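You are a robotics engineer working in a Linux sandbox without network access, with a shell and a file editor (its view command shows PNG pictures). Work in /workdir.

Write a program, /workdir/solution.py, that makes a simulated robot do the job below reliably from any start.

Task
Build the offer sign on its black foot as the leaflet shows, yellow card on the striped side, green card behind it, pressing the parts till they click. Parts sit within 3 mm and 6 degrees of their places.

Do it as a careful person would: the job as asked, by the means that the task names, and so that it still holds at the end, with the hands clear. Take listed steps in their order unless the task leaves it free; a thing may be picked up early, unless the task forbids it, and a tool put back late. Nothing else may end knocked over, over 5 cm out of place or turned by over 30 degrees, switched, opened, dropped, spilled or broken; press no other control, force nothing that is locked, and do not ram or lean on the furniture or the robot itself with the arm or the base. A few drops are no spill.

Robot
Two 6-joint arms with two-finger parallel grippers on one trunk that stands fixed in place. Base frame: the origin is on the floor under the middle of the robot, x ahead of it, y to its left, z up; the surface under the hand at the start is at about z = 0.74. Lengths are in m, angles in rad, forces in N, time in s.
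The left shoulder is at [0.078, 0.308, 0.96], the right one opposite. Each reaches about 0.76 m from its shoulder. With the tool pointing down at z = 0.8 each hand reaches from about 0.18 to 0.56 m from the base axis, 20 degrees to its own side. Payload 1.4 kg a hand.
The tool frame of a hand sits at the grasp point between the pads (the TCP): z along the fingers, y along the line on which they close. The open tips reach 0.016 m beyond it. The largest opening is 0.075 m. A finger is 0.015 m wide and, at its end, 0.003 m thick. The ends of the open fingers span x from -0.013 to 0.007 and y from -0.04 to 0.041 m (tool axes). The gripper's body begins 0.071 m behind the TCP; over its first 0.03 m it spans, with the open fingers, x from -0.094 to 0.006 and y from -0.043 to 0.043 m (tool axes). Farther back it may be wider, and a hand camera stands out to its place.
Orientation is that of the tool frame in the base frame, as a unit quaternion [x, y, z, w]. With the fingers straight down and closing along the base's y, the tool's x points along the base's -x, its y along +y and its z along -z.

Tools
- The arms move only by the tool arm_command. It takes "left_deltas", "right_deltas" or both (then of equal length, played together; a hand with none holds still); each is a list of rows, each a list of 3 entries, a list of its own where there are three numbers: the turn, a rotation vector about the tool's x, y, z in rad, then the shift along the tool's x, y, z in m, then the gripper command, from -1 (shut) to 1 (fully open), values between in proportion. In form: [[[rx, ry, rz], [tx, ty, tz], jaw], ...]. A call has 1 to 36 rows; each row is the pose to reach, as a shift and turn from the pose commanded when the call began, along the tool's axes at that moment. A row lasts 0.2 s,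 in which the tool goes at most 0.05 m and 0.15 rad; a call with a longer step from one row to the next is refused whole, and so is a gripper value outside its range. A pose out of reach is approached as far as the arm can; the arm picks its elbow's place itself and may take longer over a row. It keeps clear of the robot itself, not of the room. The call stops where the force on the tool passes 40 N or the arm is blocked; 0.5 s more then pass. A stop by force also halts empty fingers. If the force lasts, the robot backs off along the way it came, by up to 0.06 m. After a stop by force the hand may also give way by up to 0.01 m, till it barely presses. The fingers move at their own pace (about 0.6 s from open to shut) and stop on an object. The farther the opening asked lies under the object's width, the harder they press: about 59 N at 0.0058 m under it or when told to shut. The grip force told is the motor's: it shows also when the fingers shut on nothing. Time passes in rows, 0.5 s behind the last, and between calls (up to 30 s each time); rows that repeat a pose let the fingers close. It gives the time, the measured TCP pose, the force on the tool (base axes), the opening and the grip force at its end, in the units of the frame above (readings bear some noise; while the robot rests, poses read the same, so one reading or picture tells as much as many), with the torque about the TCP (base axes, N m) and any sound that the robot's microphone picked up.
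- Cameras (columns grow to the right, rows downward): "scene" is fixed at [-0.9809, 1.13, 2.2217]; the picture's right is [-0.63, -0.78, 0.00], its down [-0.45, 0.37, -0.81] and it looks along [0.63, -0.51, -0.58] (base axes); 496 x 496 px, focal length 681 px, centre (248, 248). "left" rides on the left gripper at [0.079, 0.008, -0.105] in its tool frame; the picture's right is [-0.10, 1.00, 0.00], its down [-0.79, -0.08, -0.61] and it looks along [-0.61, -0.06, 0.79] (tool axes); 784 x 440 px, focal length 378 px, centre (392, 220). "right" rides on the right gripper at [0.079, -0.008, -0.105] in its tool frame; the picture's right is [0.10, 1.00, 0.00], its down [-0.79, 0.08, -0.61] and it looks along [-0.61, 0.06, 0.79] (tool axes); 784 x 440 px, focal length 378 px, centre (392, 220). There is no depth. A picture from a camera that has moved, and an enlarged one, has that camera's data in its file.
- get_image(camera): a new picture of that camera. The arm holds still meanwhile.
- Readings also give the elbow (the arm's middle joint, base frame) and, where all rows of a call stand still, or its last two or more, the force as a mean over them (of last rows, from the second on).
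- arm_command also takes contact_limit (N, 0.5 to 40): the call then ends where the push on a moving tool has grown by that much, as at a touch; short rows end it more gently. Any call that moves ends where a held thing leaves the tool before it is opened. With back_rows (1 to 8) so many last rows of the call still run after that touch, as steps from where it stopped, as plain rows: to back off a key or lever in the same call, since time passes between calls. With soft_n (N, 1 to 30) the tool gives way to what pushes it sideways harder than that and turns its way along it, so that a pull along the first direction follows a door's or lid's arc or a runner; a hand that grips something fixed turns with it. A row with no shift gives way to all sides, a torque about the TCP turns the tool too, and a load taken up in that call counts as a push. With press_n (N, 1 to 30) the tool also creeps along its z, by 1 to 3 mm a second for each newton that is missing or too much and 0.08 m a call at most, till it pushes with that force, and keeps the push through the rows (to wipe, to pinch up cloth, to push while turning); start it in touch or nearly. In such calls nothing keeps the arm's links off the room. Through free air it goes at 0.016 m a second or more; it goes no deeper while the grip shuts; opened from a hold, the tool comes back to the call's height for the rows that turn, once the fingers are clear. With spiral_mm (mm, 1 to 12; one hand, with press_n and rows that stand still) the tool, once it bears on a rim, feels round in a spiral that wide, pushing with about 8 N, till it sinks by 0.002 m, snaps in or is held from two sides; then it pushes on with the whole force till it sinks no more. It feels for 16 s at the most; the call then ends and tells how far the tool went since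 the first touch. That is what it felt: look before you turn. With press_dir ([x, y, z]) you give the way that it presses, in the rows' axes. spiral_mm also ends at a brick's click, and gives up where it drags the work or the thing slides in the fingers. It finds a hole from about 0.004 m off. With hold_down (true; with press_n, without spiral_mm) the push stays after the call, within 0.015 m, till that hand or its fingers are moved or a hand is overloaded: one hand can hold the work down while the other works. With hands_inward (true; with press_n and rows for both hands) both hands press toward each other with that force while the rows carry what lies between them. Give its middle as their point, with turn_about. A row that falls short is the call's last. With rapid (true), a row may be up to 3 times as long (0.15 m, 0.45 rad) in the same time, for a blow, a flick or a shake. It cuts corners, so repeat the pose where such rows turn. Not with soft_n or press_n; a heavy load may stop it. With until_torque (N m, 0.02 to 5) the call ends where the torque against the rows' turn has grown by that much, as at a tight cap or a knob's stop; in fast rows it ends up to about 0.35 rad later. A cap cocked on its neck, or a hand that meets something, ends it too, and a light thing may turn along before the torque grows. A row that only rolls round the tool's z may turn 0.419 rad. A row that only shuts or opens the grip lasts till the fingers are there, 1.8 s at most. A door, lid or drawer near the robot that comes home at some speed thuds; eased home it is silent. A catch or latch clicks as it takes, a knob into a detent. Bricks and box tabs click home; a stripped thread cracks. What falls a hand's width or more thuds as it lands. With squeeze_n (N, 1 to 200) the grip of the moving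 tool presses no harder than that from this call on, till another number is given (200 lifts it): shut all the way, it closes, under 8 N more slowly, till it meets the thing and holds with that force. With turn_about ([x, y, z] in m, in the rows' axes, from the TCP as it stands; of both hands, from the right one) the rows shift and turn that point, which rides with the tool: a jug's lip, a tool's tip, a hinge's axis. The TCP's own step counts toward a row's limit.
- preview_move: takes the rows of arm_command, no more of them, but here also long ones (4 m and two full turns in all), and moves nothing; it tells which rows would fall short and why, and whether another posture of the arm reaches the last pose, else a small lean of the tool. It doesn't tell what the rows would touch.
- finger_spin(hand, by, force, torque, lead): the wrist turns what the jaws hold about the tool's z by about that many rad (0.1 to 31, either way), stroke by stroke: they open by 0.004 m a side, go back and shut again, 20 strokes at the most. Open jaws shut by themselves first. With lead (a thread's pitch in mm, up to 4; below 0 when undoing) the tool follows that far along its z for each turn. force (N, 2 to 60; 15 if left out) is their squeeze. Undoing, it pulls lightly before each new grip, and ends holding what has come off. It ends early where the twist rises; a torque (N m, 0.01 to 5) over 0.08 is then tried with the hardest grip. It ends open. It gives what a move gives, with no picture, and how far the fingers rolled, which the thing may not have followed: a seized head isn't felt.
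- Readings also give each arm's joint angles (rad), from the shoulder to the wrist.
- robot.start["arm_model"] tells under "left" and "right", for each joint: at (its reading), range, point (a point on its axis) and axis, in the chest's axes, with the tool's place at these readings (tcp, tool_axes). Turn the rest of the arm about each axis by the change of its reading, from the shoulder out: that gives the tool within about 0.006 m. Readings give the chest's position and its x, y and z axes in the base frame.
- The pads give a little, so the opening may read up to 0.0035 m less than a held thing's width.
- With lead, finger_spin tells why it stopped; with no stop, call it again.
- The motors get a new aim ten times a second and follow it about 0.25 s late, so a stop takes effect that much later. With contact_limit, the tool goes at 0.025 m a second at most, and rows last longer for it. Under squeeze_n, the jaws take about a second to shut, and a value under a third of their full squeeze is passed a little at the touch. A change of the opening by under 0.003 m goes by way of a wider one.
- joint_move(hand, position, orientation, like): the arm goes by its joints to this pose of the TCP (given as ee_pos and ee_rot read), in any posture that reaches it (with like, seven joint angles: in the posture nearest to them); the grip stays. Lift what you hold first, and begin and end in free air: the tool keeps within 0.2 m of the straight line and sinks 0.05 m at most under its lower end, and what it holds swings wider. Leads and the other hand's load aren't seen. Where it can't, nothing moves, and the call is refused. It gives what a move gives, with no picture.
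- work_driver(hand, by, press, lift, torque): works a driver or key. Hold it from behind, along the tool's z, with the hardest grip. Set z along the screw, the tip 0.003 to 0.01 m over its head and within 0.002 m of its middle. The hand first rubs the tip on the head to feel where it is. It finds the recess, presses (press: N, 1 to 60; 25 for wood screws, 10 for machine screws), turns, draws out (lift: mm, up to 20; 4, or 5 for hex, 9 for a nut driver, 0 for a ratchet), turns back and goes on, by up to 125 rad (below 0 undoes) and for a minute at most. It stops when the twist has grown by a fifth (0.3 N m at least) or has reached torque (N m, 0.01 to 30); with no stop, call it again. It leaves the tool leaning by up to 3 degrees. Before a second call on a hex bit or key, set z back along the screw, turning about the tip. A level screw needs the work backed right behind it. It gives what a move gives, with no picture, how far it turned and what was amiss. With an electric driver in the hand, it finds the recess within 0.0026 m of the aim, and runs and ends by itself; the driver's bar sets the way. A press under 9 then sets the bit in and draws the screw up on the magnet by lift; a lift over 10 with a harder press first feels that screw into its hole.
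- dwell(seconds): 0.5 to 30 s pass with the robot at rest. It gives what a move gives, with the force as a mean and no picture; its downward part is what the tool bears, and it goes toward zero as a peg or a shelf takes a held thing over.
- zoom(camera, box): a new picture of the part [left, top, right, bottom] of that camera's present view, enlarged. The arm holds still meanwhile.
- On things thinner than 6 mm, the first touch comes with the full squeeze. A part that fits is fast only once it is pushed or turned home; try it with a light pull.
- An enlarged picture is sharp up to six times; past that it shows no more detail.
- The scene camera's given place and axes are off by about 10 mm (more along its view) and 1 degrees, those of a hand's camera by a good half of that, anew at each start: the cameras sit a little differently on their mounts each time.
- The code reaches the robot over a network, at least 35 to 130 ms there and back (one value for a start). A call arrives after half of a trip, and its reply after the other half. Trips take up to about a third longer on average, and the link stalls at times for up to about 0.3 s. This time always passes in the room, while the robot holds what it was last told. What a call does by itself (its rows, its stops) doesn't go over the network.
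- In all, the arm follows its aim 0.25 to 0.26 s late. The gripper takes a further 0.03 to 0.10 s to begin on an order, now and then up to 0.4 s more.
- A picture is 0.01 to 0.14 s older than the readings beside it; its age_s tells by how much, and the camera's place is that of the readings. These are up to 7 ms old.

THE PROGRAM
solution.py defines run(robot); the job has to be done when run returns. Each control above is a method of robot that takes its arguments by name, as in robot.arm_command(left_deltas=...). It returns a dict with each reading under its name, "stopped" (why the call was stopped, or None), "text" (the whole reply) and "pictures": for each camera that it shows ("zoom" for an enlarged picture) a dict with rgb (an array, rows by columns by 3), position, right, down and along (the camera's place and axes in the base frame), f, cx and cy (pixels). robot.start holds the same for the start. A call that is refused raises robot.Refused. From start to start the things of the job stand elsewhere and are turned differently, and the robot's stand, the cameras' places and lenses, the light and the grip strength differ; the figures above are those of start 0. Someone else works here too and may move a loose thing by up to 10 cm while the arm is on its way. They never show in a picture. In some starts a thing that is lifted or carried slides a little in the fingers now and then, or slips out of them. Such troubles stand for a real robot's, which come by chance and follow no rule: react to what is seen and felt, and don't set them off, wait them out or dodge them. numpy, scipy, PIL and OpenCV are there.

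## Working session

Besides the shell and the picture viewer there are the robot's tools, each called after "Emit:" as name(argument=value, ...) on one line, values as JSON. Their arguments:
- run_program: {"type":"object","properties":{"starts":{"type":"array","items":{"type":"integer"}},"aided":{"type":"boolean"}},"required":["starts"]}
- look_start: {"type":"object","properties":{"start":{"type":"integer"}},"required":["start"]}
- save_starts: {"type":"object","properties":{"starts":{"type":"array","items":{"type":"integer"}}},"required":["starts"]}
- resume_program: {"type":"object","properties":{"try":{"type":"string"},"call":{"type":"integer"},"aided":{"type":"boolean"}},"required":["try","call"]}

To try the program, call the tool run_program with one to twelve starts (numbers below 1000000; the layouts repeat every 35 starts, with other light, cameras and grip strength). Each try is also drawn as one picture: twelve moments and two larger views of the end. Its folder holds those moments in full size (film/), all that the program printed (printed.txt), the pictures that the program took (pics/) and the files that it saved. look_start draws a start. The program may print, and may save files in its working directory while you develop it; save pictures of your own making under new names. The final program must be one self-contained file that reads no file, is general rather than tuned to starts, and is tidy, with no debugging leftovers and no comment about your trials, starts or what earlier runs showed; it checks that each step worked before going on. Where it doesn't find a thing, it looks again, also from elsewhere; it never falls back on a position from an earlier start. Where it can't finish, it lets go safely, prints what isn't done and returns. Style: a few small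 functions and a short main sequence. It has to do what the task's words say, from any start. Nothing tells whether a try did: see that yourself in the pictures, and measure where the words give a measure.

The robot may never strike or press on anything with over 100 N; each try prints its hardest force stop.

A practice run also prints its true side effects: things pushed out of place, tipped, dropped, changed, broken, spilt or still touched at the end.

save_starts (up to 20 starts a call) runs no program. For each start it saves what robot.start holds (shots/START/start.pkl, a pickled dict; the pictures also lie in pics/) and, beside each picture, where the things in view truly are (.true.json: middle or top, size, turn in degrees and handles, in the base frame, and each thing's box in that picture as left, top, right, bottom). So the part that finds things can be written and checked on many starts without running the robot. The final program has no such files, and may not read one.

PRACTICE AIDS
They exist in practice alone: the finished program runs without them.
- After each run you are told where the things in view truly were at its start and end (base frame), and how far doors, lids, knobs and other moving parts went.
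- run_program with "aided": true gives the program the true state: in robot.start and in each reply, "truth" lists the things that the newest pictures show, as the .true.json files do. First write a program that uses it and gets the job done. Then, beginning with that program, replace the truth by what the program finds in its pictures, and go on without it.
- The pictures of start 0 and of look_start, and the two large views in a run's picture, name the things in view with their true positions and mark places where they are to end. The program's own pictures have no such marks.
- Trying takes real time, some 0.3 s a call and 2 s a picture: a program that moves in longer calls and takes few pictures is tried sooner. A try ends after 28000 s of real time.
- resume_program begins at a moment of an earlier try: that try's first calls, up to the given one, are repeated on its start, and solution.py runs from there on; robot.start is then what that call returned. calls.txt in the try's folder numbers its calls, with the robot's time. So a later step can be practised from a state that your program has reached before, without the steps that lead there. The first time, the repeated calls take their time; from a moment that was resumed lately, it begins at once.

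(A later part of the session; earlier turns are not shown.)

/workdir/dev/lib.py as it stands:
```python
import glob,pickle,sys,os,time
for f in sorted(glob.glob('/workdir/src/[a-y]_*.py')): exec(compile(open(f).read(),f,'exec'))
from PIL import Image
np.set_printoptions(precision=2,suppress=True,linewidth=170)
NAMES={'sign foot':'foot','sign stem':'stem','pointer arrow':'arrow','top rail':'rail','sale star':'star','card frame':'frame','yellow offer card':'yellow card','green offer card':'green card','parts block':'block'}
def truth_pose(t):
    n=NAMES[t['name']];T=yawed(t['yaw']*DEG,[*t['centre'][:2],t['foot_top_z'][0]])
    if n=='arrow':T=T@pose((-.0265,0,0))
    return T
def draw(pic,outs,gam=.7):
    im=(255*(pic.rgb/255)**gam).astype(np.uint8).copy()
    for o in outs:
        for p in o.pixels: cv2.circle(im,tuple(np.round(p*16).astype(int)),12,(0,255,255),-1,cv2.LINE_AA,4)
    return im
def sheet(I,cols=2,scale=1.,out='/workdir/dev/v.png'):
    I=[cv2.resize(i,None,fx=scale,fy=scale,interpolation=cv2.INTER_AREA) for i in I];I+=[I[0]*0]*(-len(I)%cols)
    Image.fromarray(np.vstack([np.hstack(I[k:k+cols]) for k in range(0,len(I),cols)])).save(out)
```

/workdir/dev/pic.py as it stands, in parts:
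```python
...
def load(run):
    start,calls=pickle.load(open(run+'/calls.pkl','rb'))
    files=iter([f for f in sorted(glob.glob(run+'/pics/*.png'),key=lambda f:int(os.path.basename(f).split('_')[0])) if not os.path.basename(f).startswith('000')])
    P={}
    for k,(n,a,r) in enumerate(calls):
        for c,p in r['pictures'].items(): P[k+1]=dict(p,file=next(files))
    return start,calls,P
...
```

```bash
cd /workdir && cat src/h_plan.py
```

```text
# ---------------------------------------------------------------- planning

JAW_ROOM = 0.022


def find_path(world, fixtures, side, goal):
    """Joint angles to pass on the way to the goal. Near its ends the path may come as close to things as they do."""
    start, scene = world.joints[side], world.scene()
    load = {name: inv(world.where(side)) @ scene.pop(name) for name in list(scene) if world.carrier(name) == side}
    obstacles = placed(scene) + world.arm(OTHER[side]) + fixtures

    def probe(q):
        bodies = world.arm(side, q)
        tool = bodies[2][1]
        return clearance(bodies + placed({name: tool @ T for name, T in load.items()}), obstacles), tool
    ends = [probe(start), probe(goal)]

    def shortfall(path):
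        worst = 0.0
        for a, b in zip([start] + path, path):
            for q in np.linspace(a, b, int(abs(b - a) @ (30, 30, 20, 16, 14, 7)) + 3)[1:]:
                free, tool = probe(q)
                worst = max(worst, min([0.02] + [least - 0.002 + 0.2 * gap(tool, end)[0] for least, end in ends]) - free)
                if worst > best[0]:
                    return worst
        return worst

    def lifted(height):
        return [world.joints_for(side, raised(T, max(0.0, height - T[2, 3]))).clip(JOINT_LOW + 0.05, JOINT_HIGH - 0.05) for _, T in ends]
    random, best = np.random.default_rng(0), (0.006, None)
    heights = np.arange(min(T[2, 3] for _, T in ends) + 0.03, 1.16, 0.03)
    paths = [[]] + [lifted(z) for z in heights] + [[a, HOME[side], b] for a, b in map(lifted, heights[::2])]
    for _ in range(150):
        a, b = lifted(random.uniform(0.8, 1.15))
        paths.append([a, ((a + b) / 2 + random.normal(0, 0.3, 6)).clip(JOINT_LOW + 0.1, JOINT_HIGH - 0.1), b])
    for k, path in enumerate(paths):
        worst = shortfall(path + [goal])
        if worst <= best[0]:
            best = (worst, path + [goal])
        if worst <= 0:
            break
    log('  path', side, k, len(paths), round(best[0] / MM, 1))  #D
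    if best[1] is None:
        raise Trouble(f'no free way for the {side} arm')
    return best[1]


def posture_cost(world, side, tools, lift):
    """How awkward these tool poses are for the arm, there and lifted; infinite out of reach."""
    cost = ((np.arctan2(-tools[..., 2, 0], -tools[..., 2, 2]) - 25 * DEG) / (35 * DEG)) ** 2 + 40 * tools[..., 2, 1] ** 2
    for T in (tools, raised(tools, lift)):
        q = world.joints_for(side, T)
        cost = cost + np.where(room(q) > 0.04, 2 * np.exp(-room(q).clip(0) / 0.15) + (q[..., 4] / (55 * DEG)) ** 2, np.inf)
    return cost


def crowding_cost(rig, side, tool, width, bodies):
    """How near the arm comes to things with its tool there; infinite if it touches."""
    world = rig.world
    arm = world.arm(side, world.joints_for(side, tool), width)
    fingers, rest = clearance(arm[:2], bodies), clearance(arm[2:], bodies + rig.room)
    if min(fingers, rest, clearance(arm[:2], rig.room) + 0.5 * MM) < 0.8 * MM:
        return np.inf
    guarded = [world.arm(side, world.joints_for(side, raised(tool, z)), OPEN, as_read=True) for z in (0, 0.04) if tool[0, 3] < 0.33]
    trunk = min([clearance(arm[:3], rig.room[1:2]) for arm in guarded], default=0.03) - 0.005
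    return 4 * np.exp(-fingers / 0.003) + 4 * np.exp(-rest / 0.006) + 4 * np.exp(-trunk / 0.005) if trunk > 0 else np.inf


def pick_costs(rig, scene, name, side):
    """The cost of each of the part's grips where it lies now."""
    part = PARTS[name]
    tools = scene[name] @ part.grips
    costs = part.costs + posture_cost(rig.world, side, tools, 0.03)
    for grasp in rig.tried:
        if (grasp.name, grasp.side) == (name, side):
            costs += 1.5 * (np.sum(part.grips[:, :3, :3] * grasp.grip[:3, :3], (1, 2)) > 2.96)
    for k in np.flatnonzero(costs < 30):
        costs[k] += crowding_cost(rig, side, tools[k], min(OPEN, part.widths[k] + JAW_ROOM), placed(scene))
    return np.where(costs < 30, costs, np.inf)


def place_costs(rig, name, side, goals, lift):
    """The cost of each symmetric turn and grip at these goals, by reach alone."""
    return posture_cost(rig.world, side, (goals[..., None, :, :] @ PARTS[name].turns)[..., None, :, :] @ PARTS[name].grips, lift)


class Grasp:
    """The cheapest way to take a part from where it lies to a goal: a hand, a grip and a symmetric turn."""

    def __init__(self, rig, scene, name, goal, lift, picks=None):
        part, self.name, self.goal, self.cost = PARTS[name], name, goal, np.inf
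        bodies = placed(scene | {name: goal})
        for side in SIDES:
            costs = (picks[side] if picks else pick_costs(rig, scene, name, side)) + place_costs(rig, name, side, goal, lift)
            for turn, k in zip(*np.unravel_index(np.argsort(costs, None), costs.shape)):
                if costs[turn, k] >= self.cost:
                    break
                cost = costs[turn, k] + crowding_cost(rig, side, raised(goal, part.short) @ part.turns[turn] @ part.grips[k], part.widths[k] + 0.012, bodies)
                if cost < self.cost:
                    self.cost, self.side, self.turn, self.grip, self.width = cost, side, part.turns[turn], part.grips[k], part.widths[k]


def seat_on(foot, name):
    part = PARTS[name]
    return foot if name == 'foot' else seat_on(foot, part.mate) @ part.seat


def free_spots(rig, scene, name):
    """Upright poses on the bare table with room round the part, and how crowded each is."""
    shape, others = SHAPES[name], placed({other: T for other, T in scene.items() if other != name})
    x, y = np.mgrid[0.15:0.7:0.005, -0.45:0.45:0.005]
    cells = np.stack([x, y, np.full_like(x, TABLE)], -1)
    points = cells.reshape(-1, 3)
    bare = cv2.medianBlur(open_table(rig, points).reshape(x.shape).astype(np.uint8), 5)
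    free = cv2.distanceTransform(np.pad(bare, 1), cv2.DIST_L2, 3)[1:-1, 1:-1] * 0.005 + 0.01
    for other, T in others:
        hull = cv2.convexHull(np.round((apply(T, other.corners)[:, 1::-1] - cells[0, 0, 1::-1]) / 0.005).astype(np.int32))
        free = np.minimum(free, cv2.distanceTransform(cv2.fillConvexPoly(np.ones_like(bare), hull, 0), cv2.DIST_L2, 3) * 0.005)
    spots = np.array([yawed(yaw * DEG, cell) for cell in cells[20:80:3, 30:150:3].reshape(-1, 3) for yaw in range(0, 360, 15)])
    (x0, y0, _), (x1, y1, _) = shape.corners.min(0), shape.corners.max(0)
    cover = np.array([(a, b, 0, 1) for a in np.linspace(x0, x1, 7) for b in np.linspace(y0, y1, 5)])
    at = np.round(((spots @ cover.T)[:, :2] - cells[0, 0, :2, None]) / 0.005).astype(int)
    least = free[at[:, 0].clip(0, x.shape[0] - 1), at[:, 1].clip(0, x.shape[1] - 1)].min(1)
    return spots[least > 0.022], 8 * np.exp(-least[least > 0.022] / 0.02)


def plan_foot(rig):
    """A move of the foot to where all parts are easiest to set, or None if it may as well stay."""
    scene = rig.world.scene()
    picks = {name: {side: pick_costs(rig, scene, name, side) for side in SIDES} for name in PARTS}
    spots, costs = free_spots(rig, scene, 'foot')
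    costs += 8 * norm(spots[:, :2, 3] - scene['foot'][:2, 3]) + 15 * norm(spots[:, :2, 3] - (0.4, 0))
    shortlist = np.argsort(costs)[:1200]
    spots, costs = spots[shortlist], costs[shortlist]
    rough = costs.copy()
    for name, part in PARTS.items():
        by_hand = [(picks[name][side] + place_costs(rig, name, side, seat_on(spots, name), part.clear + 0.015)).min((1, 2)) for side in SIDES]
        rough += np.minimum(np.min(by_hand, 0), 200 if name == 'foot' else 25)

    def building_cost(foot):
        now, total = scene | {'foot': foot}, 0.0
        for name in STEPS:
            total += min(Grasp(rig, now, name, seat_on(foot, name), PARTS[name].clear + 0.015).cost, 25 if name in BEACONS else 60)
            now[name] = seat_on(foot, name)
            if name == 'frame':
                total += min(Grasp(rig, now, name, now[name], 0.03).cost, 60)
        return total
    best = (building_cost(scene['foot']) + 15 * norm(scene['foot'][:2, 3] - (0.4, 0)) - 3, None)
    log('  foot stays', round(best[0], 1))  #D
    for _ in range(min(6, len(spots))):
        k = np.argmin(rough)
        move = Grasp(rig, scene, 'foot', spots[k], 0.03, picks['foot'])
        total = costs[k] + move.cost + building_cost(spots[k])
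        log('  foot to', spots[k][:2, 3].round(3), round(np.arctan2(spots[k][1, 0], spots[k][0, 0]) / DEG), round(rough[k], 1), round(total, 1))  #D
        best = min(best, (total, move), key=lambda item: item[0])
        rough[(norm(spots[:, :3, 3] - spots[k, :3, 3]) < 0.04) & (spots[:, :3, 0] @ spots[k, :3, 0] > 0.9)] = np.inf
    return best[1]


def plan_stopover(rig, name, seat):
    """A move of the part to a place on the table from which it can be taken to its seat."""
    scene, part = rig.world.scene(), PARTS[name]
    picks = {side: pick_costs(rig, scene, name, side) for side in SIDES}
    spots, costs = free_spots(rig, scene, name)
    shortlist = np.argsort(costs + 15 * norm(spots[:, :2, 3] - scene[name][:2, 3]))[:3000:3]
    spots, costs = spots[shortlist], costs[shortlist]
    there = {side: place_costs(rig, name, side, spots, 0.03) for side in SIDES}
    costs += np.min([(picks[side] + there[side]).min((1, 2)) for side in SIDES], 0)
    costs += np.min([(part.costs + there[side] + place_costs(rig, name, side, seat, part.clear + 0.015).min(0)).min((1, 2)) for side in SIDES], 0)
    for k in np.argsort(costs)[:20]:
        move = Grasp(rig, scene, name, spots[k], 0.03, picks)
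        if move.cost + Grasp(rig, scene | {name: spots[k]}, name, seat, part.clear + 0.015).cost < np.inf:
            return move
    raise Trouble(f'no way to take hold of the {name}')


def plan_watch(rig, side, points, avoid):
    """Joint angles from which that hand's camera sees these points well, across the directions to avoid."""
    world, target = rig.world, points.mean(0)
    mount, scene = world.local[side + ' camera'], placed(world.scene())
    others = world.arm(OTHER[side])
    views = []
    for yaw, dip, off, distance in itertools.product(range(-180, 180, 12), (18, 27, 36), (21, 42), (0.27, 0.32, 0.38, 0.45)):
        T = pointing((0, 0, 0), yaw * DEG, (90 - dip - off) * DEG)
        sight = apply(T, (-np.sin(off * DEG), 0, np.cos(off * DEG)))
        T[:3, 3] = target - distance * sight - apply(T, mount[:3, 3])
        cost = 8 * distance + abs(dip - 24) / 20 + sum(4 * (unit(sight[:2]) @ unit(way[:2])) ** 2 for way in avoid)
        views.append((cost, T))
    costs, tools = (np.array(column) for column in zip(*views))
    q = world.joints_for(side, tools)
    costs += np.where(room(q) > 0.08, 0.4 * norm(q - HOME[side]) + 2 * (q[:, 2] < STRETCHED), np.inf)
    best = (np.inf, HOME[side])
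    for k in np.argsort(costs):
        if costs[k] >= best[0]:
            break
        arm = world.arm(side, q[k], OPEN)
        if clearance(arm, others, 0.05) > 0.045 and clearance(arm, scene + rig.room) > 0.028:
            eye = apply(arm[2][1], mount[:3, 3])
            covered = hidden(points + 0.015 * unit(eye - points), eye, arm[:3] + others + scene, 1 * MM).mean()
            best = min(best, (costs[k] + 8 * covered, q[k]), key=lambda item: item[0])
    return best[1]
```

```bash
cd /workdir && cat src/i_job.py; cat dev/tail.py dev/build.py dev/sum.py dev/lg.sh dev/ed.py dev/mk.sh dev/pt.sh
```

```text
# ---------------------------------------------------------------- looking

IN_HAND = spread(1.5, 0.3, 1.5, 0.5, 2, 0.5)
SLIDE = spread(6, 0.5, 6, 1, 10, 1)
PUSHED = spread(15, 15, 0.3, 0.1, 0.1, 10)
SEATED = spread(0.5, 0.5, 1, 0.8, 0.8, 1.5)
ASKEW = spread(1.5, 1.5, 5, 3, 3, 4)
FOOT_WEIGHT = 8.5


def corners(world, names, margin=0.008):
    points = np.vstack([apply(world.where(name), SHAPES[name].corners) for name in names])
    return np.vstack([points + margin * UP, points - margin * UP])


def look(rig, sides, names, framed=None):
    """Measures these things, each after what it rests on, in one picture from each of these hands."""
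    world, seen = rig.world, {}
    pictures = [rig.shoot(side, corners(world, framed or names)) for side in sides]
    for name in [thing for name in names for thing in world.stack(name)]:
        if name not in seen:
            base = world.base[name]
            seen[name] = rig.measure(pictures, name, SLIDE if base in SIDES else PUSHED if base is None else ASKEW)
    return seen


def survey(rig):
    world = rig.world
    for name, (place, doubt) in ON_BLOCK.items():
        world.put(name, 'block', pose(place), doubt)
    find(rig, list(BEACONS), at_least=2)
    look(rig, SIDES, list(ON_BLOCK), list(ON_BLOCK) + ['block'])
    rig.room.append((LEAFLET, pose((corners(world, world.scene())[:, 0].max() + 0.02, 0, 0))))


# ---------------------------------------------------------------- taking and moving

def highest(rig, side, tool, height):
    """The tool pose raised by this height, or by as much of it as the arm reaches."""
    while height > 0.01 and room(rig.world.joints_for(side, raised(tool, height))) < 0.02:
        height -= 0.005
    return raised(tool, height)


def rise(rig, side, height, pace=0.015):
    rig.glide(side, highest(rig, side, rig.world.where(side), height), pace)


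def close_on(rig, grasp):
    """Closes the hand on the part, looking at it on the way down."""
    world, side, name = rig.world, grasp.side, grasp.name
    planned = world.where(name)
    rig.travel(OTHER[side], HOME[OTHER[side]])
    rig.grip(side, min(OPEN, grasp.width + JAW_ROOM))
    rig.travel(side, world.joints_for(side, highest(rig, side, planned @ grasp.grip, 0.055)))
    for height in (0.022, 0.0, 0.0):
        seen = look(rig, [side], [name], world.stack(name)[-2:])
        distance, angle = gap(planned, world.where(name))
        if not any(seen.values()) or distance > 0.015 or angle > 12 * DEG:
            raise Trouble(f'the {name} is not where it was')
        tool = raised(world.where(name) @ grasp.grip, height)
        if gap(world.where(side), tool)[0] > 4 * MM:
            rig.glide(side, tool, 0.008)
        rig.settle(side, tool, 2 * MM if height else 0.8 * MM)
    rig.tried.append(grasp)
    rig.grip(side, 0.0)
    log('gripped', name, world.width[side])  #D
    if not -0.004 < world.width[side] - grasp.width < 0.002:
        raise Trouble(f'the fingers missed the {name}')
    world.put(name, side, inv(tool) @ world.where(name) @ inv(grasp.turn), IN_HAND)


def take(rig, grasp, lift=0.03):
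    close_on(rig, grasp)
    rig.weight[grasp.side] = FOOT_WEIGHT if grasp.name == 'foot' else 0.0
    rise(rig, grasp.side, lift, 0.008)
    rig.clicked = False
    look(rig, SIDES, [grasp.name])


def let_go(rig, name, base, local, doubt):
    world, side = rig.world, rig.world.carrier(name)
    rig.weight[side] = 0.0
    rig.drive(side, [world.joints[side]], hold=1)
    rig.grip(side, min(OPEN, world.width[side] + 0.016))
    world.put(name, base, local, doubt)
    rise(rig, side, 0.045, 0.01)


def put_down(rig, name, goal):
    """Sets the held part on the table."""
    world, side = rig.world, rig.world.carrier(name)
    rig.travel(side, world.joints_for(side, raised(goal, 0.02) @ inv(world.local[name])), 0.02)
    look(rig, [side], [name])
    tool = goal @ inv(world.local[name])
    rig.glide(side, raised(tool, 0.004), 0.008)
    rig.settle(side, raised(tool, 0.004), 1.5 * MM)
    rig.glide(side, raised(tool, -0.004), 0.002)
    let_go(rig, name, None, goal, 3 * ON_TABLE)
    if not look(rig, [side], [name])[name]:
        raise Trouble(f'the {name} does not stand where it was put')


def shift(rig, move):
    take(rig, move, 0.02)
    put_down(rig, move.name, move.goal)


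# ---------------------------------------------------------------- setting a part

def seat_of(world, name, height=0.0):
    return world.where(PARTS[name].mate) @ raised(PARTS[name].seat, height)


def offset(world, name):
    """The part's twist away from its seat."""
    return to_twist(inv(seat_of(world, name)) @ world.where(name))


def over_seat(world, name, height):
    """The tool pose that holds the part at this height over its seat."""
    return seat_of(world, name, height) @ inv(world.local[name])


def watch(rig, name):
    """Both cameras measure the part and its mate."""
    mate = PARTS[name].mate
    seen = look(rig, SIDES, [mate, name])
    log('  off', name, (offset(rig.world, name) / spread(1, 1, 1, 1, 1, 1)).round(2),  #D
        (np.sqrt(np.diag(rig.world.between(PARTS[name].mate, name)[1])) / spread(1, 1, 1, 1, 1, 1)).round(2))  #D
    for thing in (mate, name):
        if not seen[thing]:
            raise Trouble(f'the {thing} is not seen where it should be')


def bring(rig, name):
    """Holds the part over its place, and posts the other hand's camera to watch."""
    world, part, side = rig.world, PARTS[name], rig.world.carrier(name)
    rig.travel(side, world.joints_for(side, over_seat(world, name, part.clear + 0.014)), 0.03)
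    points = np.vstack([apply(world.where(thing), SHAPES[thing].dots[::3]) for thing in (name, part.mate)])
    points = points[abs(points[:, 2] - world.where(name)[2, 3] + 0.007) < 0.04]
    rig.grip(OTHER[side], OPEN)
    rig.travel(OTHER[side], plan_watch(rig, OTHER[side], points, [world.where(side + ' camera')[:3, 3] - points.mean(0)]))
    world.loosen(name, 0.5 * IN_HAND)
    watch(rig, name)
    rig.glide(side, over_seat(world, name, part.clear + 0.008), 0.005)
    rig.settle(name, seat_of(world, name, part.clear + 0.008), 1 * MM)


def line_up(rig, name):
    """Holds the part just over the opening, as both cameras see it."""
    world, part = rig.world, PARTS[name]
    for _ in range(5):
        rig.settle(name, seat_of(world, name, part.entry + 0.003), 0.5 * MM)
        watch(rig, name)
        off = offset(world, name)
        if norm(off[:2]) + part.span * abs(off[5]) < 1.1 * MM and norm(off[3:5]) < 1 * DEG:
            break


def sink(rig, name, height, trim, pace):
    """Aims the held part at this height over its seat; gives the height that it gets to."""
    world, side = rig.world, rig.world.carrier(name)
    rig.drive(side, [rig.joints_for(side, over_seat(world, name, height)) + trim], pace, hold=1)
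    log('  sink', round(height / MM, 1), (offset(world, name) / spread(1, 1, 1, 1, 1, 1)).round(2), np.round(LAST[side + '_contact_force'], 1))  #D
    return offset(world, name)[2]


def enter(rig, name):
    """Lowers the part lightly into the opening; where it lands on the rim, it tries again, more and more widely."""
    world, part, side = rig.world, PARTS[name], rig.world.carrier(name)
    rig.glide(side, over_seat(world, name, part.entry + 0.003), 0.003)
    for k in range(27):
        if k % 3 == 0:
            line_up(rig, name)
        else:
            rig.settle(name, seat_of(world, name, part.entry + 0.003), 0.6 * MM)
        aside = pose(0.05 * MM * k * np.array([np.cos(2.4 * k), np.sin(2.4 * k), 0]))
        trim = 0.4 * (rig.aim[side] - world.joints[side]) + solve_arm(side, aside @ world.where(side)) - solve_arm(side, world.where(side))
        if sink(rig, name, part.entry - 0.007, trim, 0.6 * MM) < part.entry - 0.0028:
            return trim
        rig.glide(side, over_seat(world, name, part.entry + 0.004), 0.003)
        world.loosen(name, 0.15 * IN_HAND)
    raise Trouble(f'the {name} would not go in')


def slide_down(rig, name, trim):
    part = PARTS[name]
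    for height in np.linspace(part.entry - 0.007, part.short, int((part.entry - part.short) / 0.009) + 1)[1:]:
        if sink(rig, name, height, trim, 0.003) > height + 0.011:
            raise Trouble(f'the {name} jams')


def press(rig, name):
    """Pushes the held part straight down, harder and harder till it clicks; one without a catch only lightly."""
    world, side, part = rig.world, rig.world.carrier(name), PARTS[name]
    q = rig.joints_for(side, over_seat(world, name, part.short))
    for force in (5, 9, 14, 20) if part.snaps else () if part.short else (4,):
        if part.snaps and rig.clicked:
            break
        rig.drive(side, [rig.pushing(side, q, -force, world.where(name)[:3, 3])], 0.003, hold=2)
        log('  press', force, (offset(world, name) / spread(1, 1, 1, 1, 1, 1)).round(2), LAST[side + '_mean force'], rig.clicked)  #D
    rig.drive(side, [q], 0.01)


def is_seated(world, name, high=0.002):
    off = offset(world, name)
    return world.base[name] == PARTS[name].mate and norm(off[:2]) < 0.0025 and abs(off[2]) < high and norm(off[3:]) < 5 * DEG


# ---------------------------------------------------------------- the job

def best_grasp(rig, name, lift):
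    grasp = Grasp(rig, rig.world.scene(), name, seat_of(rig.world, name), lift)
    if grasp.cost == np.inf:
        raise Trouble(f'no way to take hold of the {name}')
    log('STEP', name, round(grasp.cost, 1), grasp.side, grasp.grip[:3, 3], round(np.arctan2(-grasp.grip[2, 0], -grasp.grip[2, 2]) / DEG))  #D
    return grasp


def fetch(rig, name):
    """Takes the part in a grip with which it can be set, if need be after standing it somewhere else."""
    world, lift = rig.world, PARTS[name].clear + 0.015
    if world.base[name] is None and Grasp(rig, world.scene(), name, seat_of(world, name), lift).cost == np.inf:
        shift(rig, plan_stopover(rig, name, seat_of(world, name)))
    take(rig, best_grasp(rig, name, lift), max(0.03, lift - offset(world, name)[2]) if world.base[name] == PARTS[name].mate else 0.03)


def back_off(rig):
    """Draws both hands up and away; a hand that holds a part keeps it."""
    world = rig.world
    for side in SIDES:
        name = rig.held(side)
        if name and world.width[side] < 0.15 * rig.tried[-1].width:
            world.forget(name)
            name, rig.weight[side] = None, 0.0
        if not name and not rig.jaw[side]:
            rig.grip(side, min(OPEN, world.width[side] + 0.016))
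        if clearance(world.arm(side), placed(world.scene(name))) < 0.02 or name in STEPS:
            inserted = name in STEPS and norm(offset(world, name)[:2]) < 0.01
            rise(rig, side, max(0.02, PARTS[name].clear + 0.02 - offset(world, name)[2]) if inserted else 0.045, 0.006)


def persist(rig, step, name):
    """Does a step; after a mishap it backs off, finds the things anew and tries again."""
    world = rig.world
    for left in range(5, -1, -1):
        try:
            return step(rig, name)
        except Trouble as trouble:
            log('TROUBLE', name, trouble)  #D
            if not left:
                raise
        back_off(rig)
        roots = {world.stack(thing)[0] for thing in (name, 'foot')}
        find(rig, [root for root in BEACONS if root in roots and not world.carrier(root)])


def place_foot(rig, name):
    if rig.world.carrier(name):
        put_down(rig, name, rig.tried[-1].goal)
    elif move := plan_foot(rig):
        shift(rig, move)


def add_part(rig, name):
    world, part = rig.world, PARTS[name]
    if is_seated(world, name, high=0.006):
        close_on(rig, best_grasp(rig, name, 0.03))
    else:
        if not world.carrier(name):
            fetch(rig, name)
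        bring(rig, name)
        slide_down(rig, name, enter(rig, name))
    press(rig, name)
    let_go(rig, name, part.mate, part.seat, SEATED)
    watch(rig, name)
    log('SET', name, rig.clicked)  #D
    if not is_seated(world, name) or part.snaps and not rig.clicked:
        raise Trouble(f'the {name} is not home')


def run(robot):
    rig = Rig(robot)
    survey(rig)
    persist(rig, place_foot, 'foot')
    for name in STEPS:
        persist(rig, add_part, name)
    for side in SIDES:
        rig.travel(side, HOME[side])


# ---- development only
import pickle, time, traceback
np.set_printoptions(precision=3, suppress=True, linewidth=200)
CALLS, LINES, LAST, SHOWN = [], [], {}, []
def log(*a):
    LINES.append(f'[{len(CALLS)}] ' + ' '.join(str(x) for x in a))
def show(rig, picture, name, fit):
    log('    fit', picture.side[0], f'f{picture.f:.0f}', name, fit and f'q{fit.quality:.2f} sh{fit.share:.2f} n{fit.outline.count} su{fit.surprise:.0f} e{rig.world.joints[picture.side][2]:.2f}')
    if 'KEEP' in globals() and fit: SHOWN.append((len(CALLS), picture, name, fit.outline.pixels, fit.quality))
class Tap:
    def __init__(s, robot):
        s.r, s.start, s.Refused = robot, robot.start, robot.Refused
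    def __getattr__(s, name):
        def call(**k):
            r = getattr(s.r, name)(**k)
            LAST.update(r)
            CALLS.append((name, k, {a: ({c: {x: y for x, y in p.items() if x != 'rgb'} for c, p in b.items()} if a == 'pictures' else b) for a, b in r.items()}))
            extra = [l for l in r['text'].split('\n') if not l.startswith(('time_s', 'left_', 'right_', 'chest', 'left joints', 'right joints'))]
            if name == 'arm_command' and (extra or r['stopped']): log('TEXT', r['stopped'], extra)
            return r
        return call
real_run = run
def run(robot):
    t0 = time.process_time()
    try:
        real_run(Tap(robot))
    except Exception:
        log(traceback.format_exc()); print('CRASH', traceback.format_exc()[-300:])
    log('cpu', round(time.process_time() - t0))
    if 'KEEP' not in globals():
        open('log.txt', 'w').write('\n'.join(LINES) + '\n')
        pickle.dump((robot.start, CALLS), open('calls.pkl', 'wb'))
import glob,sys
s=''.join(open(f).read() for f in sorted(glob.glob('/workdir/src/[a-y]_*.py')))
if 'final' in sys.argv: s=''.join(l for l in s.splitlines(True) if not l.rstrip().endswith('#D'))
else: s+=open('/workdir/dev/tail.py').read()
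open('/workdir/solution.py','w').write(s);compile(s,'s','exec');print(s.count('\n'),'lines')
"""sum.py N: short account of the last N runs"""
import sys,glob,re,os
runs=[a for a in sys.argv[1:] if not a.isdigit()] or sorted(glob.glob('/workdir/runs/*'),key=os.path.getmtime)[-int(sys.argv[1]):]
for d in sorted(runs):
    out=[];pecks=0;lines=open(d+'/log.txt').read().split('\n');first=None
    for l in lines:
        m=re.match(r'\[(\d+)\] +(.*)',l)
        if not m:
            if 'Error' in l or 'Trouble:' in l: out.append('!!'+l[:110])
            continue
        c,t=m[1],m[2]
        if t.startswith('STEP'):
            w=re.match(r'STEP (.*?) ([\d.]+) (\w)\w+ \[(.*)\] (-?\d+)',t);out.append(f'| {w[1][:5]}@{c} {w[2]}{w[3]}{w[5]}');pecks=0;first=None
        elif t.startswith('sink'):
            h=t.split()[1];first=first or h;pecks+=h==first
        elif t.startswith('SET'): out.append(f'x{pecks}')
        elif t.startswith('press') and float(t.split()[1])>5: out.append('P'+t.split()[1])
        elif t.startswith('shifted'): out.append(f'~{t[8:13]}@{c}')
        elif t.startswith(('TROUBLE','NOTE')): out.append(f'\n   <{c} {t[:130]}>')
        elif t.startswith('TEXT') and "['heard: snap']" not in t: out.append(f'\n   <{c} {t[5:150]}>')
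        elif t.startswith('gripped foot'): out.append('footmove')
        elif t.startswith('path') and float(t.split()[-1])>0: out.append(f'tight{t.split()[-1]}@{c}')
        elif t.startswith('cpu'): out.append(f'| {c} calls cpu {t[4:]}')
    print(os.path.basename(d),' '.join(out))
# lg.sh run from to [pattern]
awk -F'[][]' -v a=$2 -v b=$3 '$2>=a && $2<=b' runs/$1/log.txt | grep -E "${4:-.}" | cut -c1-${W:-200}
def sub(p,*pairs):
    p='/workdir/'+p;s=open(p).read()
    for a,b in zip(pairs[::2],pairs[1::2]):
        assert s.count(a)==1,(p,s.count(a),a)
        s=s.replace(a,b)
    open(p,'w').write(s)
def cut(p,a,b,new):
    p='/workdir/'+p;s=open(p).read();i=s.index(a);j=s.index(b,i) if b else len(s)
    open(p,'w').write(s[:i]+new+s[j:])
cd /workdir; python3 dev/build.py; cat dev/$1.py >> solution.py
export OMP_NUM_THREADS=1 OPENBLAS_NUM_THREADS=1; (python3 dev/plantest.py $(seq 0 17) > /tmp/a.txt 2>&1 &  python3 dev/plantest.py $(seq 18 34) > /tmp/b.txt 2>&1; wait); cat /tmp/a.txt /tmp/b.txt
```

```bash
cd /workdir && cat dev/plantest.py dev/replay.py dev/pic.py; nproc; free -g; ls shots | head -50; cat shots/0/pics/*scene*.true.json | head -60
```

```text
exec(open('dev/lib.py').read())
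import json
log=lambda *a:None
show=log
def open_table(rig,p): return (p[:,0]>rig.edge)&(p[:,1]<rig.left)
class Fake:pass
def mkrig(s):
    T={}
    for f in [f'shots/{s}/pics/000_{c}.true.json' for c in('scene','left','right')]:
        for t in json.load(open(f))['things']:
            if t['name'] in NAMES:T[NAMES[t['name']]]=truth_pose(t)
    r=Fake();r.start=pickle.load(open(f'shots/{s}/start.pkl','rb'));rig=Rig(r)
    if 'block' not in T:T['block']=T['frame']@pose((0,-.05,-.024))
    if 'rail' not in T:T['rail']=yawed(1.57,(.22,.05,.74))
    for n,t in T.items():rig.world.put(n,None,t,ON_TABLE)
    C=np.vstack([apply(t,SHAPES[n].corners) for n,t in T.items()]);rig.edge=C[:,0].min()-.03;rig.left=C[:,1].max()+.03
    rig.room.append((LEAFLET,pose((C[:,0].max()+.02,0,0))))
    return rig
if __name__=='__main__':
  for s in map(int,sys.argv[1:]) if sys.argv[1:] else range(35):
    rig=mkrig(s);t0=time.time();m=plan_foot(rig);W=rig.world;t1=time.time()-t0;o=f'{s} {t1:.0f}s '
    if m: o+=f'{m.side[0]}{m.cost:.0f} {norm(m.goal[:2,3]-W.where("foot")[:2,3]):.2f}->{m.goal[0,3]:.2f},{m.goal[1,3]:.2f},{np.arctan2(m.goal[1,0],m.goal[0,0])/DEG:.0f} ';W.local['foot']=m.goal
    else:o+='stay '
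    for n in STEPS:
        seat=seat_on(W.where('foot'),n);g=Grasp(rig,W.scene(),n,seat,PARTS[n].clear+.015)
        if g.cost==np.inf:
            try:m=plan_stopover(rig,n,seat);W.local[n]=m.goal;g=Grasp(rig,W.scene(),n,seat,PARTS[n].clear+.015);o+='*'
            except Trouble:o+=n+' FAIL ';continue
        o+=f'{n[:3]}:{g.side[0]}{np.arctan2(-g.grip[2,0],-g.grip[2,2])/DEG:.0f}'+(f'@{g.grip[0,3]*1e3:.0f}' if g.grip[0,3] else '')+f'({g.cost:.0f}) ';W.local[n]=seat
    print(o,flush=True)
"""replay.py run [call ...]: replays a run's replies through its own solution.py (or NEW=1: the current one) and draws the fits at these calls"""
import sys,os,pickle,glob,numpy as np,cv2
from PIL import Image
run_dir=sys.argv[1];G={'KEEP':1,'__name__':'x'}
exec(compile(open('/workdir/solution.py' if os.environ.get('NEW') else run_dir+'/solution.py').read(),'solution.py','exec'),G)
start,calls=pickle.load(open(run_dir+'/calls.pkl','rb'));want=[int(a) for a in sys.argv[2:]]
files=iter([f for f in sorted(glob.glob(run_dir+'/pics/*.png'),key=lambda f:int(os.path.basename(f).split('_')[0])) if not os.path.basename(f).startswith('000')])
class End(BaseException):pass
class R:
    Refused=KeyError
    def __init__(s):s.start=start;s.k=0
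    def __getattr__(s,name):
        def call(**k):
            if s.k>=len(calls) or (want and s.k>=max(want)):raise End
            n,a,r=calls[s.k];s.k+=1
            if (n=='arm_command')!=(name=='arm_command'):print('diverged at',s.k,n,name);raise End
            r=dict(r);r['pictures']={c:dict(p,rgb=np.array(Image.open(next(files)).convert('RGB'))) for c,p in r['pictures'].items()}
            if n!=name: r['pictures']={'zoom' if name=='zoom' else k['camera']:list(r['pictures'].values())[0]}
            return r
        return call
class Keep(G['Rig']):
    def __init__(s,r):G['RIG']=s;super().__init__(r)
G['Rig']=Keep
try:G['run'](R())
except End:pass
open('/tmp/replay.txt','w').write('\n'.join(G['LINES'])+'\n')
I=[]
for c in want:
    S=[s for s in G['SHOWN'] if s[0]==c]
    if not S:continue
    im=(255*(S[0][1].rgb/255)**.7).astype(np.uint8).copy()
    for _,_,n,px,q in S:
        for p in px:cv2.circle(im,tuple(np.round(p*16).astype(int)),10,(0,255,255) if q>.52 else (255,0,255),-1,cv2.LINE_AA,4)
    im=np.ascontiguousarray(im[::-1,::-1]);cv2.putText(im,f'{c} '+' '.join(f'{s[2][:5]} {s[4]:.2f}' for s in S),(4,14),0,.45,(255,255,0));I.append(im)
if I:
    I+=[I[0]*0]*(len(I)%2);Image.fromarray(np.vstack([np.hstack(I[k:k+2]) for k in range(0,len(I),2)])).save('/workdir/dev/v.png')
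"""helpers: pictures of a run by call number"""
import pickle,glob,os,numpy as np,cv2
from PIL import Image
def load(run):
    start,calls=pickle.load(open(run+'/calls.pkl','rb'))
    files=iter([f for f in sorted(glob.glob(run+'/pics/*.png'),key=lambda f:int(os.path.basename(f).split('_')[0])) if not os.path.basename(f).startswith('000')])
    P={}
    for k,(n,a,r) in enumerate(calls):
        for c,p in r['pictures'].items(): P[k+1]=dict(p,file=next(files))
    return start,calls,P
def rgb(p): return np.array(Image.open(p['file']).convert('RGB'))
def KR(p): return np.array([[p['f'],0,p['cx']-.5],[0,p['f'],p['cy']-.5],[0,0,1]])@np.array([p['right'],p['down'],p['along']])
2
               total        used        free      shared  buff/cache   available
Mem:               3           0           3           0           0           3
Swap:              0           0           0
0
1
10
11
12
13
14
15
16
17
18
19
2
20
21
22
23
24
25
26
27
28
29
3
30
31
32
33
34
4
5
6
7
8
9
{"time_s": 0.0, "things": [{"name": "sign foot", "centre": [0.512, -0.103, 0.757], "size": [0.12, 0.08, 0.034], "yaw": -85.0, "tilt": 0, "foot_top_z": [0.74, 0.774], "box": [245, 252, 270, 277]}, {"name": "pointer arrow", "centre": [0.318, -0.083, 0.751], "size": [0.079, 0.026, 0.022], "yaw": -31.0, "tilt": 0, "foot_top_z": [0.74, 0.762], "box": [280, 285, 289, 303]}, {"name": "green offer card", "centre": [0.465, 0.056, 0.782], "size": [0.104, 0.002, 0.073], "yaw": -94.0, "tilt": 2, "foot_top_z": [0.746, 0.819], "box": [210, 275, 219, 291]}, {"name": "yellow offer card", "centre": [0.51, 0.053, 0.782], "size": [0.104, 0.002, 0.073], "yaw": -94.0, "tilt": 2, "foot_top_z": [0.746, 0.819], "box": [203, 267, 216, 284]}, {"name": "sign stem", "centre": [0.348, -0.148, 0.784], "size": [0.016, 0.016, 0.088], "yaw":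 -128.0, "tilt": 0, "foot_top_z": [0.74, 0.828], "box": [288, 263, 294, 285]}, {"name": "card frame", "centre": [0.573, 0.049, 0.817], "size": [0.119, 0.018, 0.106], "yaw": -94.0, "tilt": 0, "foot_top_z": [0.764, 0.869], "box": [189, 249, 210, 272]}, {"name": "top rail", "centre": [0.415, -0.098, 0.75], "size": [0.125, 0.018, 0.021], "yaw": 74.0, "tilt": 0, "foot_top_z": [0.74, 0.761], "box": [250, 271, 285, 284]}, {"name": "sale star", "centre": [0.378, 0.002, 0.771], "size": [0.054, 0.016, 0.063], "yaw": -163.0, "tilt": 0, "foot_top_z": [0.74, 0.803], "box": [245, 281, 259, 299]}, {"name": "parts block", "centre": [0.523, 0.052, 0.758], "size": [0.13, 0.16, 0.037], "yaw": -94.0, "tilt": 0, "foot_top_z": [0.74, 0.777], "box": [186, 265, 220, 300]}, {"name": "number two block", "centre": [0.56, -0.444, 0.756], "size": [0.026, 0.03, 0.032], "yaw": -85.0, "tilt": 0, "foot_top_z": [0.74, 0.772], "box": [306, 219, 316, 228]}, {"name": "number three block", "centre": [0.632, -0.444, 0.756], "size": [0.026, 0.03, 0.032], "yaw": -91.0, "tilt": 0, "foot_top_z": [0.74, 0.772], "box": [294, 211, 304, 221]}, {"name": "number nine block", "centre": [0.56, -0.507, 0.756], "size": [0.026, 0.03, 0.032], "yaw": -94.0, "tilt": 0, "foot_top_z": [0.74, 0.772], "box": [318, 212, 328, 223]}]}
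```

View /workdir/start0/pics/000_scene.png

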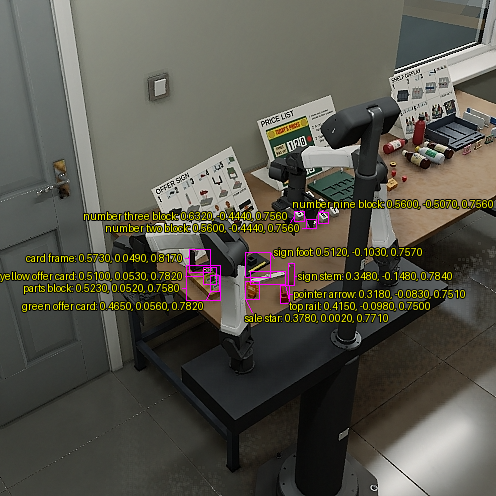

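View /workdir/dev/layouts.png

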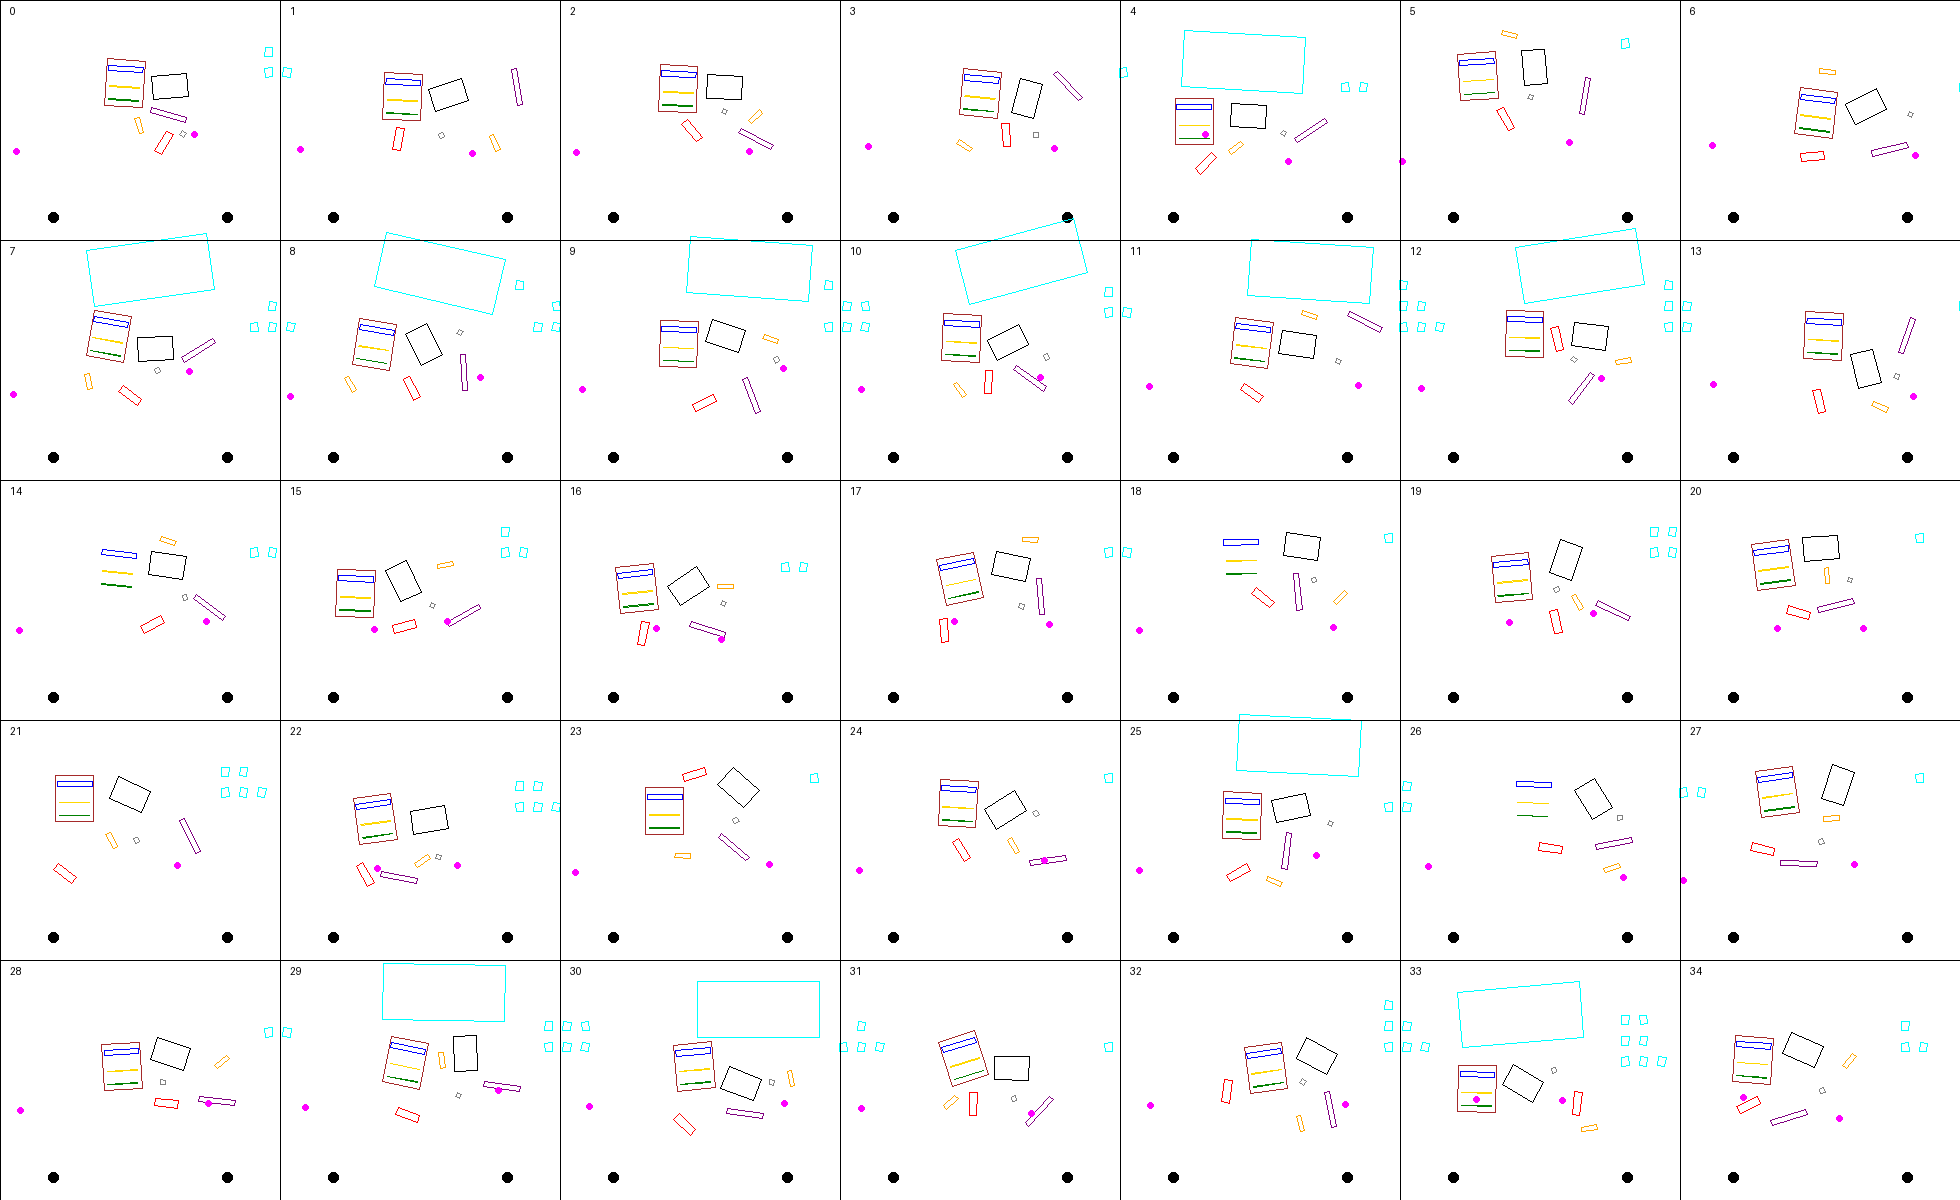

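```bash
cd /workdir && W=170 sh dev/lg.sh 027_start8 332 350 'sink|press|TEXT|off|SET'; echo; W=170 sh dev/lg.sh 027_start16 325 345 'sink|press|TEXT|off|SET'; grep -l "pop" runs/*/log.txt; python3 - <<'E'
import pickle,numpy as np
for r,a,b in (('027_start8',337,345),('027_start16',330,338)):
    s,C=pickle.load(open(f'runs/{r}/calls.pkl','rb'))
    for k in range(a,b):
        n,kw,rep=C[k-1]
        if n!='arm_command':continue
        side='left' if 'left_deltas' in kw else 'right'
        print(k,side,len(kw[side+'_deltas']),np.round(np.array(kw[side+'_deltas'][-1][1])*1e3,1),np.round(np.array(kw[side+'_deltas'][-1][0])*57.3,2),round(kw[side+'_deltas'][-1][2],2),rep[side+'_ee_pos'],rep[side+'_contact_force'],rep[side+'_gripper_width'],[l for l in rep['text'].split('\n') if 'heard' in l])
E
```

```text
[333]   off star [ 0.21  0.13 22.69  0.28  0.22 -0.11] [0.21 0.25 0.18 0.57 0.22 0.36]
[339]   off star [ 0.04 -0.13 10.33 -0.26  0.02 -0.08] [0.18 0.18 0.16 0.45 0.18 0.32]
[340]   sink 1.8 [-0.12 -0.01  2.09 -0.14  0.02  0.04] [1.4 0.2 1. ]
[341] TEXT None ['heard: snap, pop']
[341]   press 5 [ 1.04 -0.91 -0.64 -0.13 -0.2  -0.04] [-1.23, 1.17, 4.19] True
[347]   off star [-0.01 -0.02  0.46 -0.58 -0.01  0.06] [0.21 0.18 0.19 0.5  0.24 0.27]
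[347] SET star True

[331]   off star [ 0.79  0.62 12.31  0.23 -0.27  0.23] [0.18 0.17 0.15 0.31 0.19 0.3 ]
[332]   sink 1.8 [-0.97 -0.19  1.83 -0.08  0.39  0.22] [0.3 0.4 0.9]
[333] TEXT None ['heard: snap']
[333]   press 5 [-1.35  0.44 -0.49  0.23  0.46 -0.22] [-0.38, -0.58, 4.06] True
[334] TEXT None ['heard: pop']
[339]   off star [-0.    0.11  0.42  0.68 -0.   -0.57] [0.27 0.19 0.18 0.4  0.24 0.31]
[339] SET star True
runs/027_start16/log.txt
runs/027_start8/log.txt
337 left 1 [-1.4  0.  -1.9] [-0.12 -0.35 -0.01] -1.0 [0.4512, -0.0163, 0.9943] [-2.8, 1.3, -0.9] 0.0524 []
340 left 21 [ 6.3 -0.   8.9] [ 0.1   0.1  -0.03] -1.0 [0.4514, -0.0162, 0.9857] [1.4, 0.2, 1.0] 0.0524 []
341 left 13 [24.5 -4.6 16.4] [ 1.52  4.89 -1.04] -1.0 [0.4502, -0.0159, 0.9829] [-1.6, 1.0, 3.4] 0.0524 ['heard: snap, pop']
342 left 3 [-21.8   3.7 -15.6] [-1.45 -4.78  1.11] -1.0 [0.4511, -0.0165, 0.9855] [1.7, -1.8, 1.1] 0.0524 []
343 left 2 [-1.3 -0.6 -1.4] [ 0.19 -0.28  0.08] -1.0 [0.4507, -0.016, 0.9861] [-2.2, -0.1, 0.0] 0.0524 []
344 left 4 [0. 0. 0.] [0. 0. 0.] 0.82 [0.4509, -0.0158, 0.9859] [-0.8, -0.4, 0.2] 0.0685 []
332 right 23 [8.1 0.5 8.9] [0.31 0.61 0.02] -1.0 [0.4079, 0.0727, 0.9869] [0.3, 0.4, 0.9] 0.0032 []
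333 right 13 [25.  -1.6 15.8] [ 1.03  5.   -1.16] -1.0 [0.4066, 0.0738, 0.9845] [0.4, -0.1, 4.4] 0.0032 ['heard: snap']
334 right 3 [-21.7   2.  -16. ] [-1.11 -4.84  1.08] -1.0 [0.408, 0.072, 0.9871] [3.5, 4.5, 3.5] 0.0032 ['heard: pop']
335 right 2 [-0.5 -1.4 -2. ] [-0.17  0.19  0.45] -1.0 [0.4076, 0.0718, 0.9869] [-0.7, -0.3, -0.5] 0.0032 []
336 right 4 [0. 0. 0.] [0. 0. 0.] -0.49 [0.4067, 0.0709, 0.9874] [-1.0, -1.2, -1.3] 0.0191 []
337 right 12 [-22.4  -1.3 -39.7] [ 0.14  0.37 -0.01] -0.49 [0.4054, 0.0696, 1.035] [-0.8, -1.4, -1.3] 0.0191 []
```

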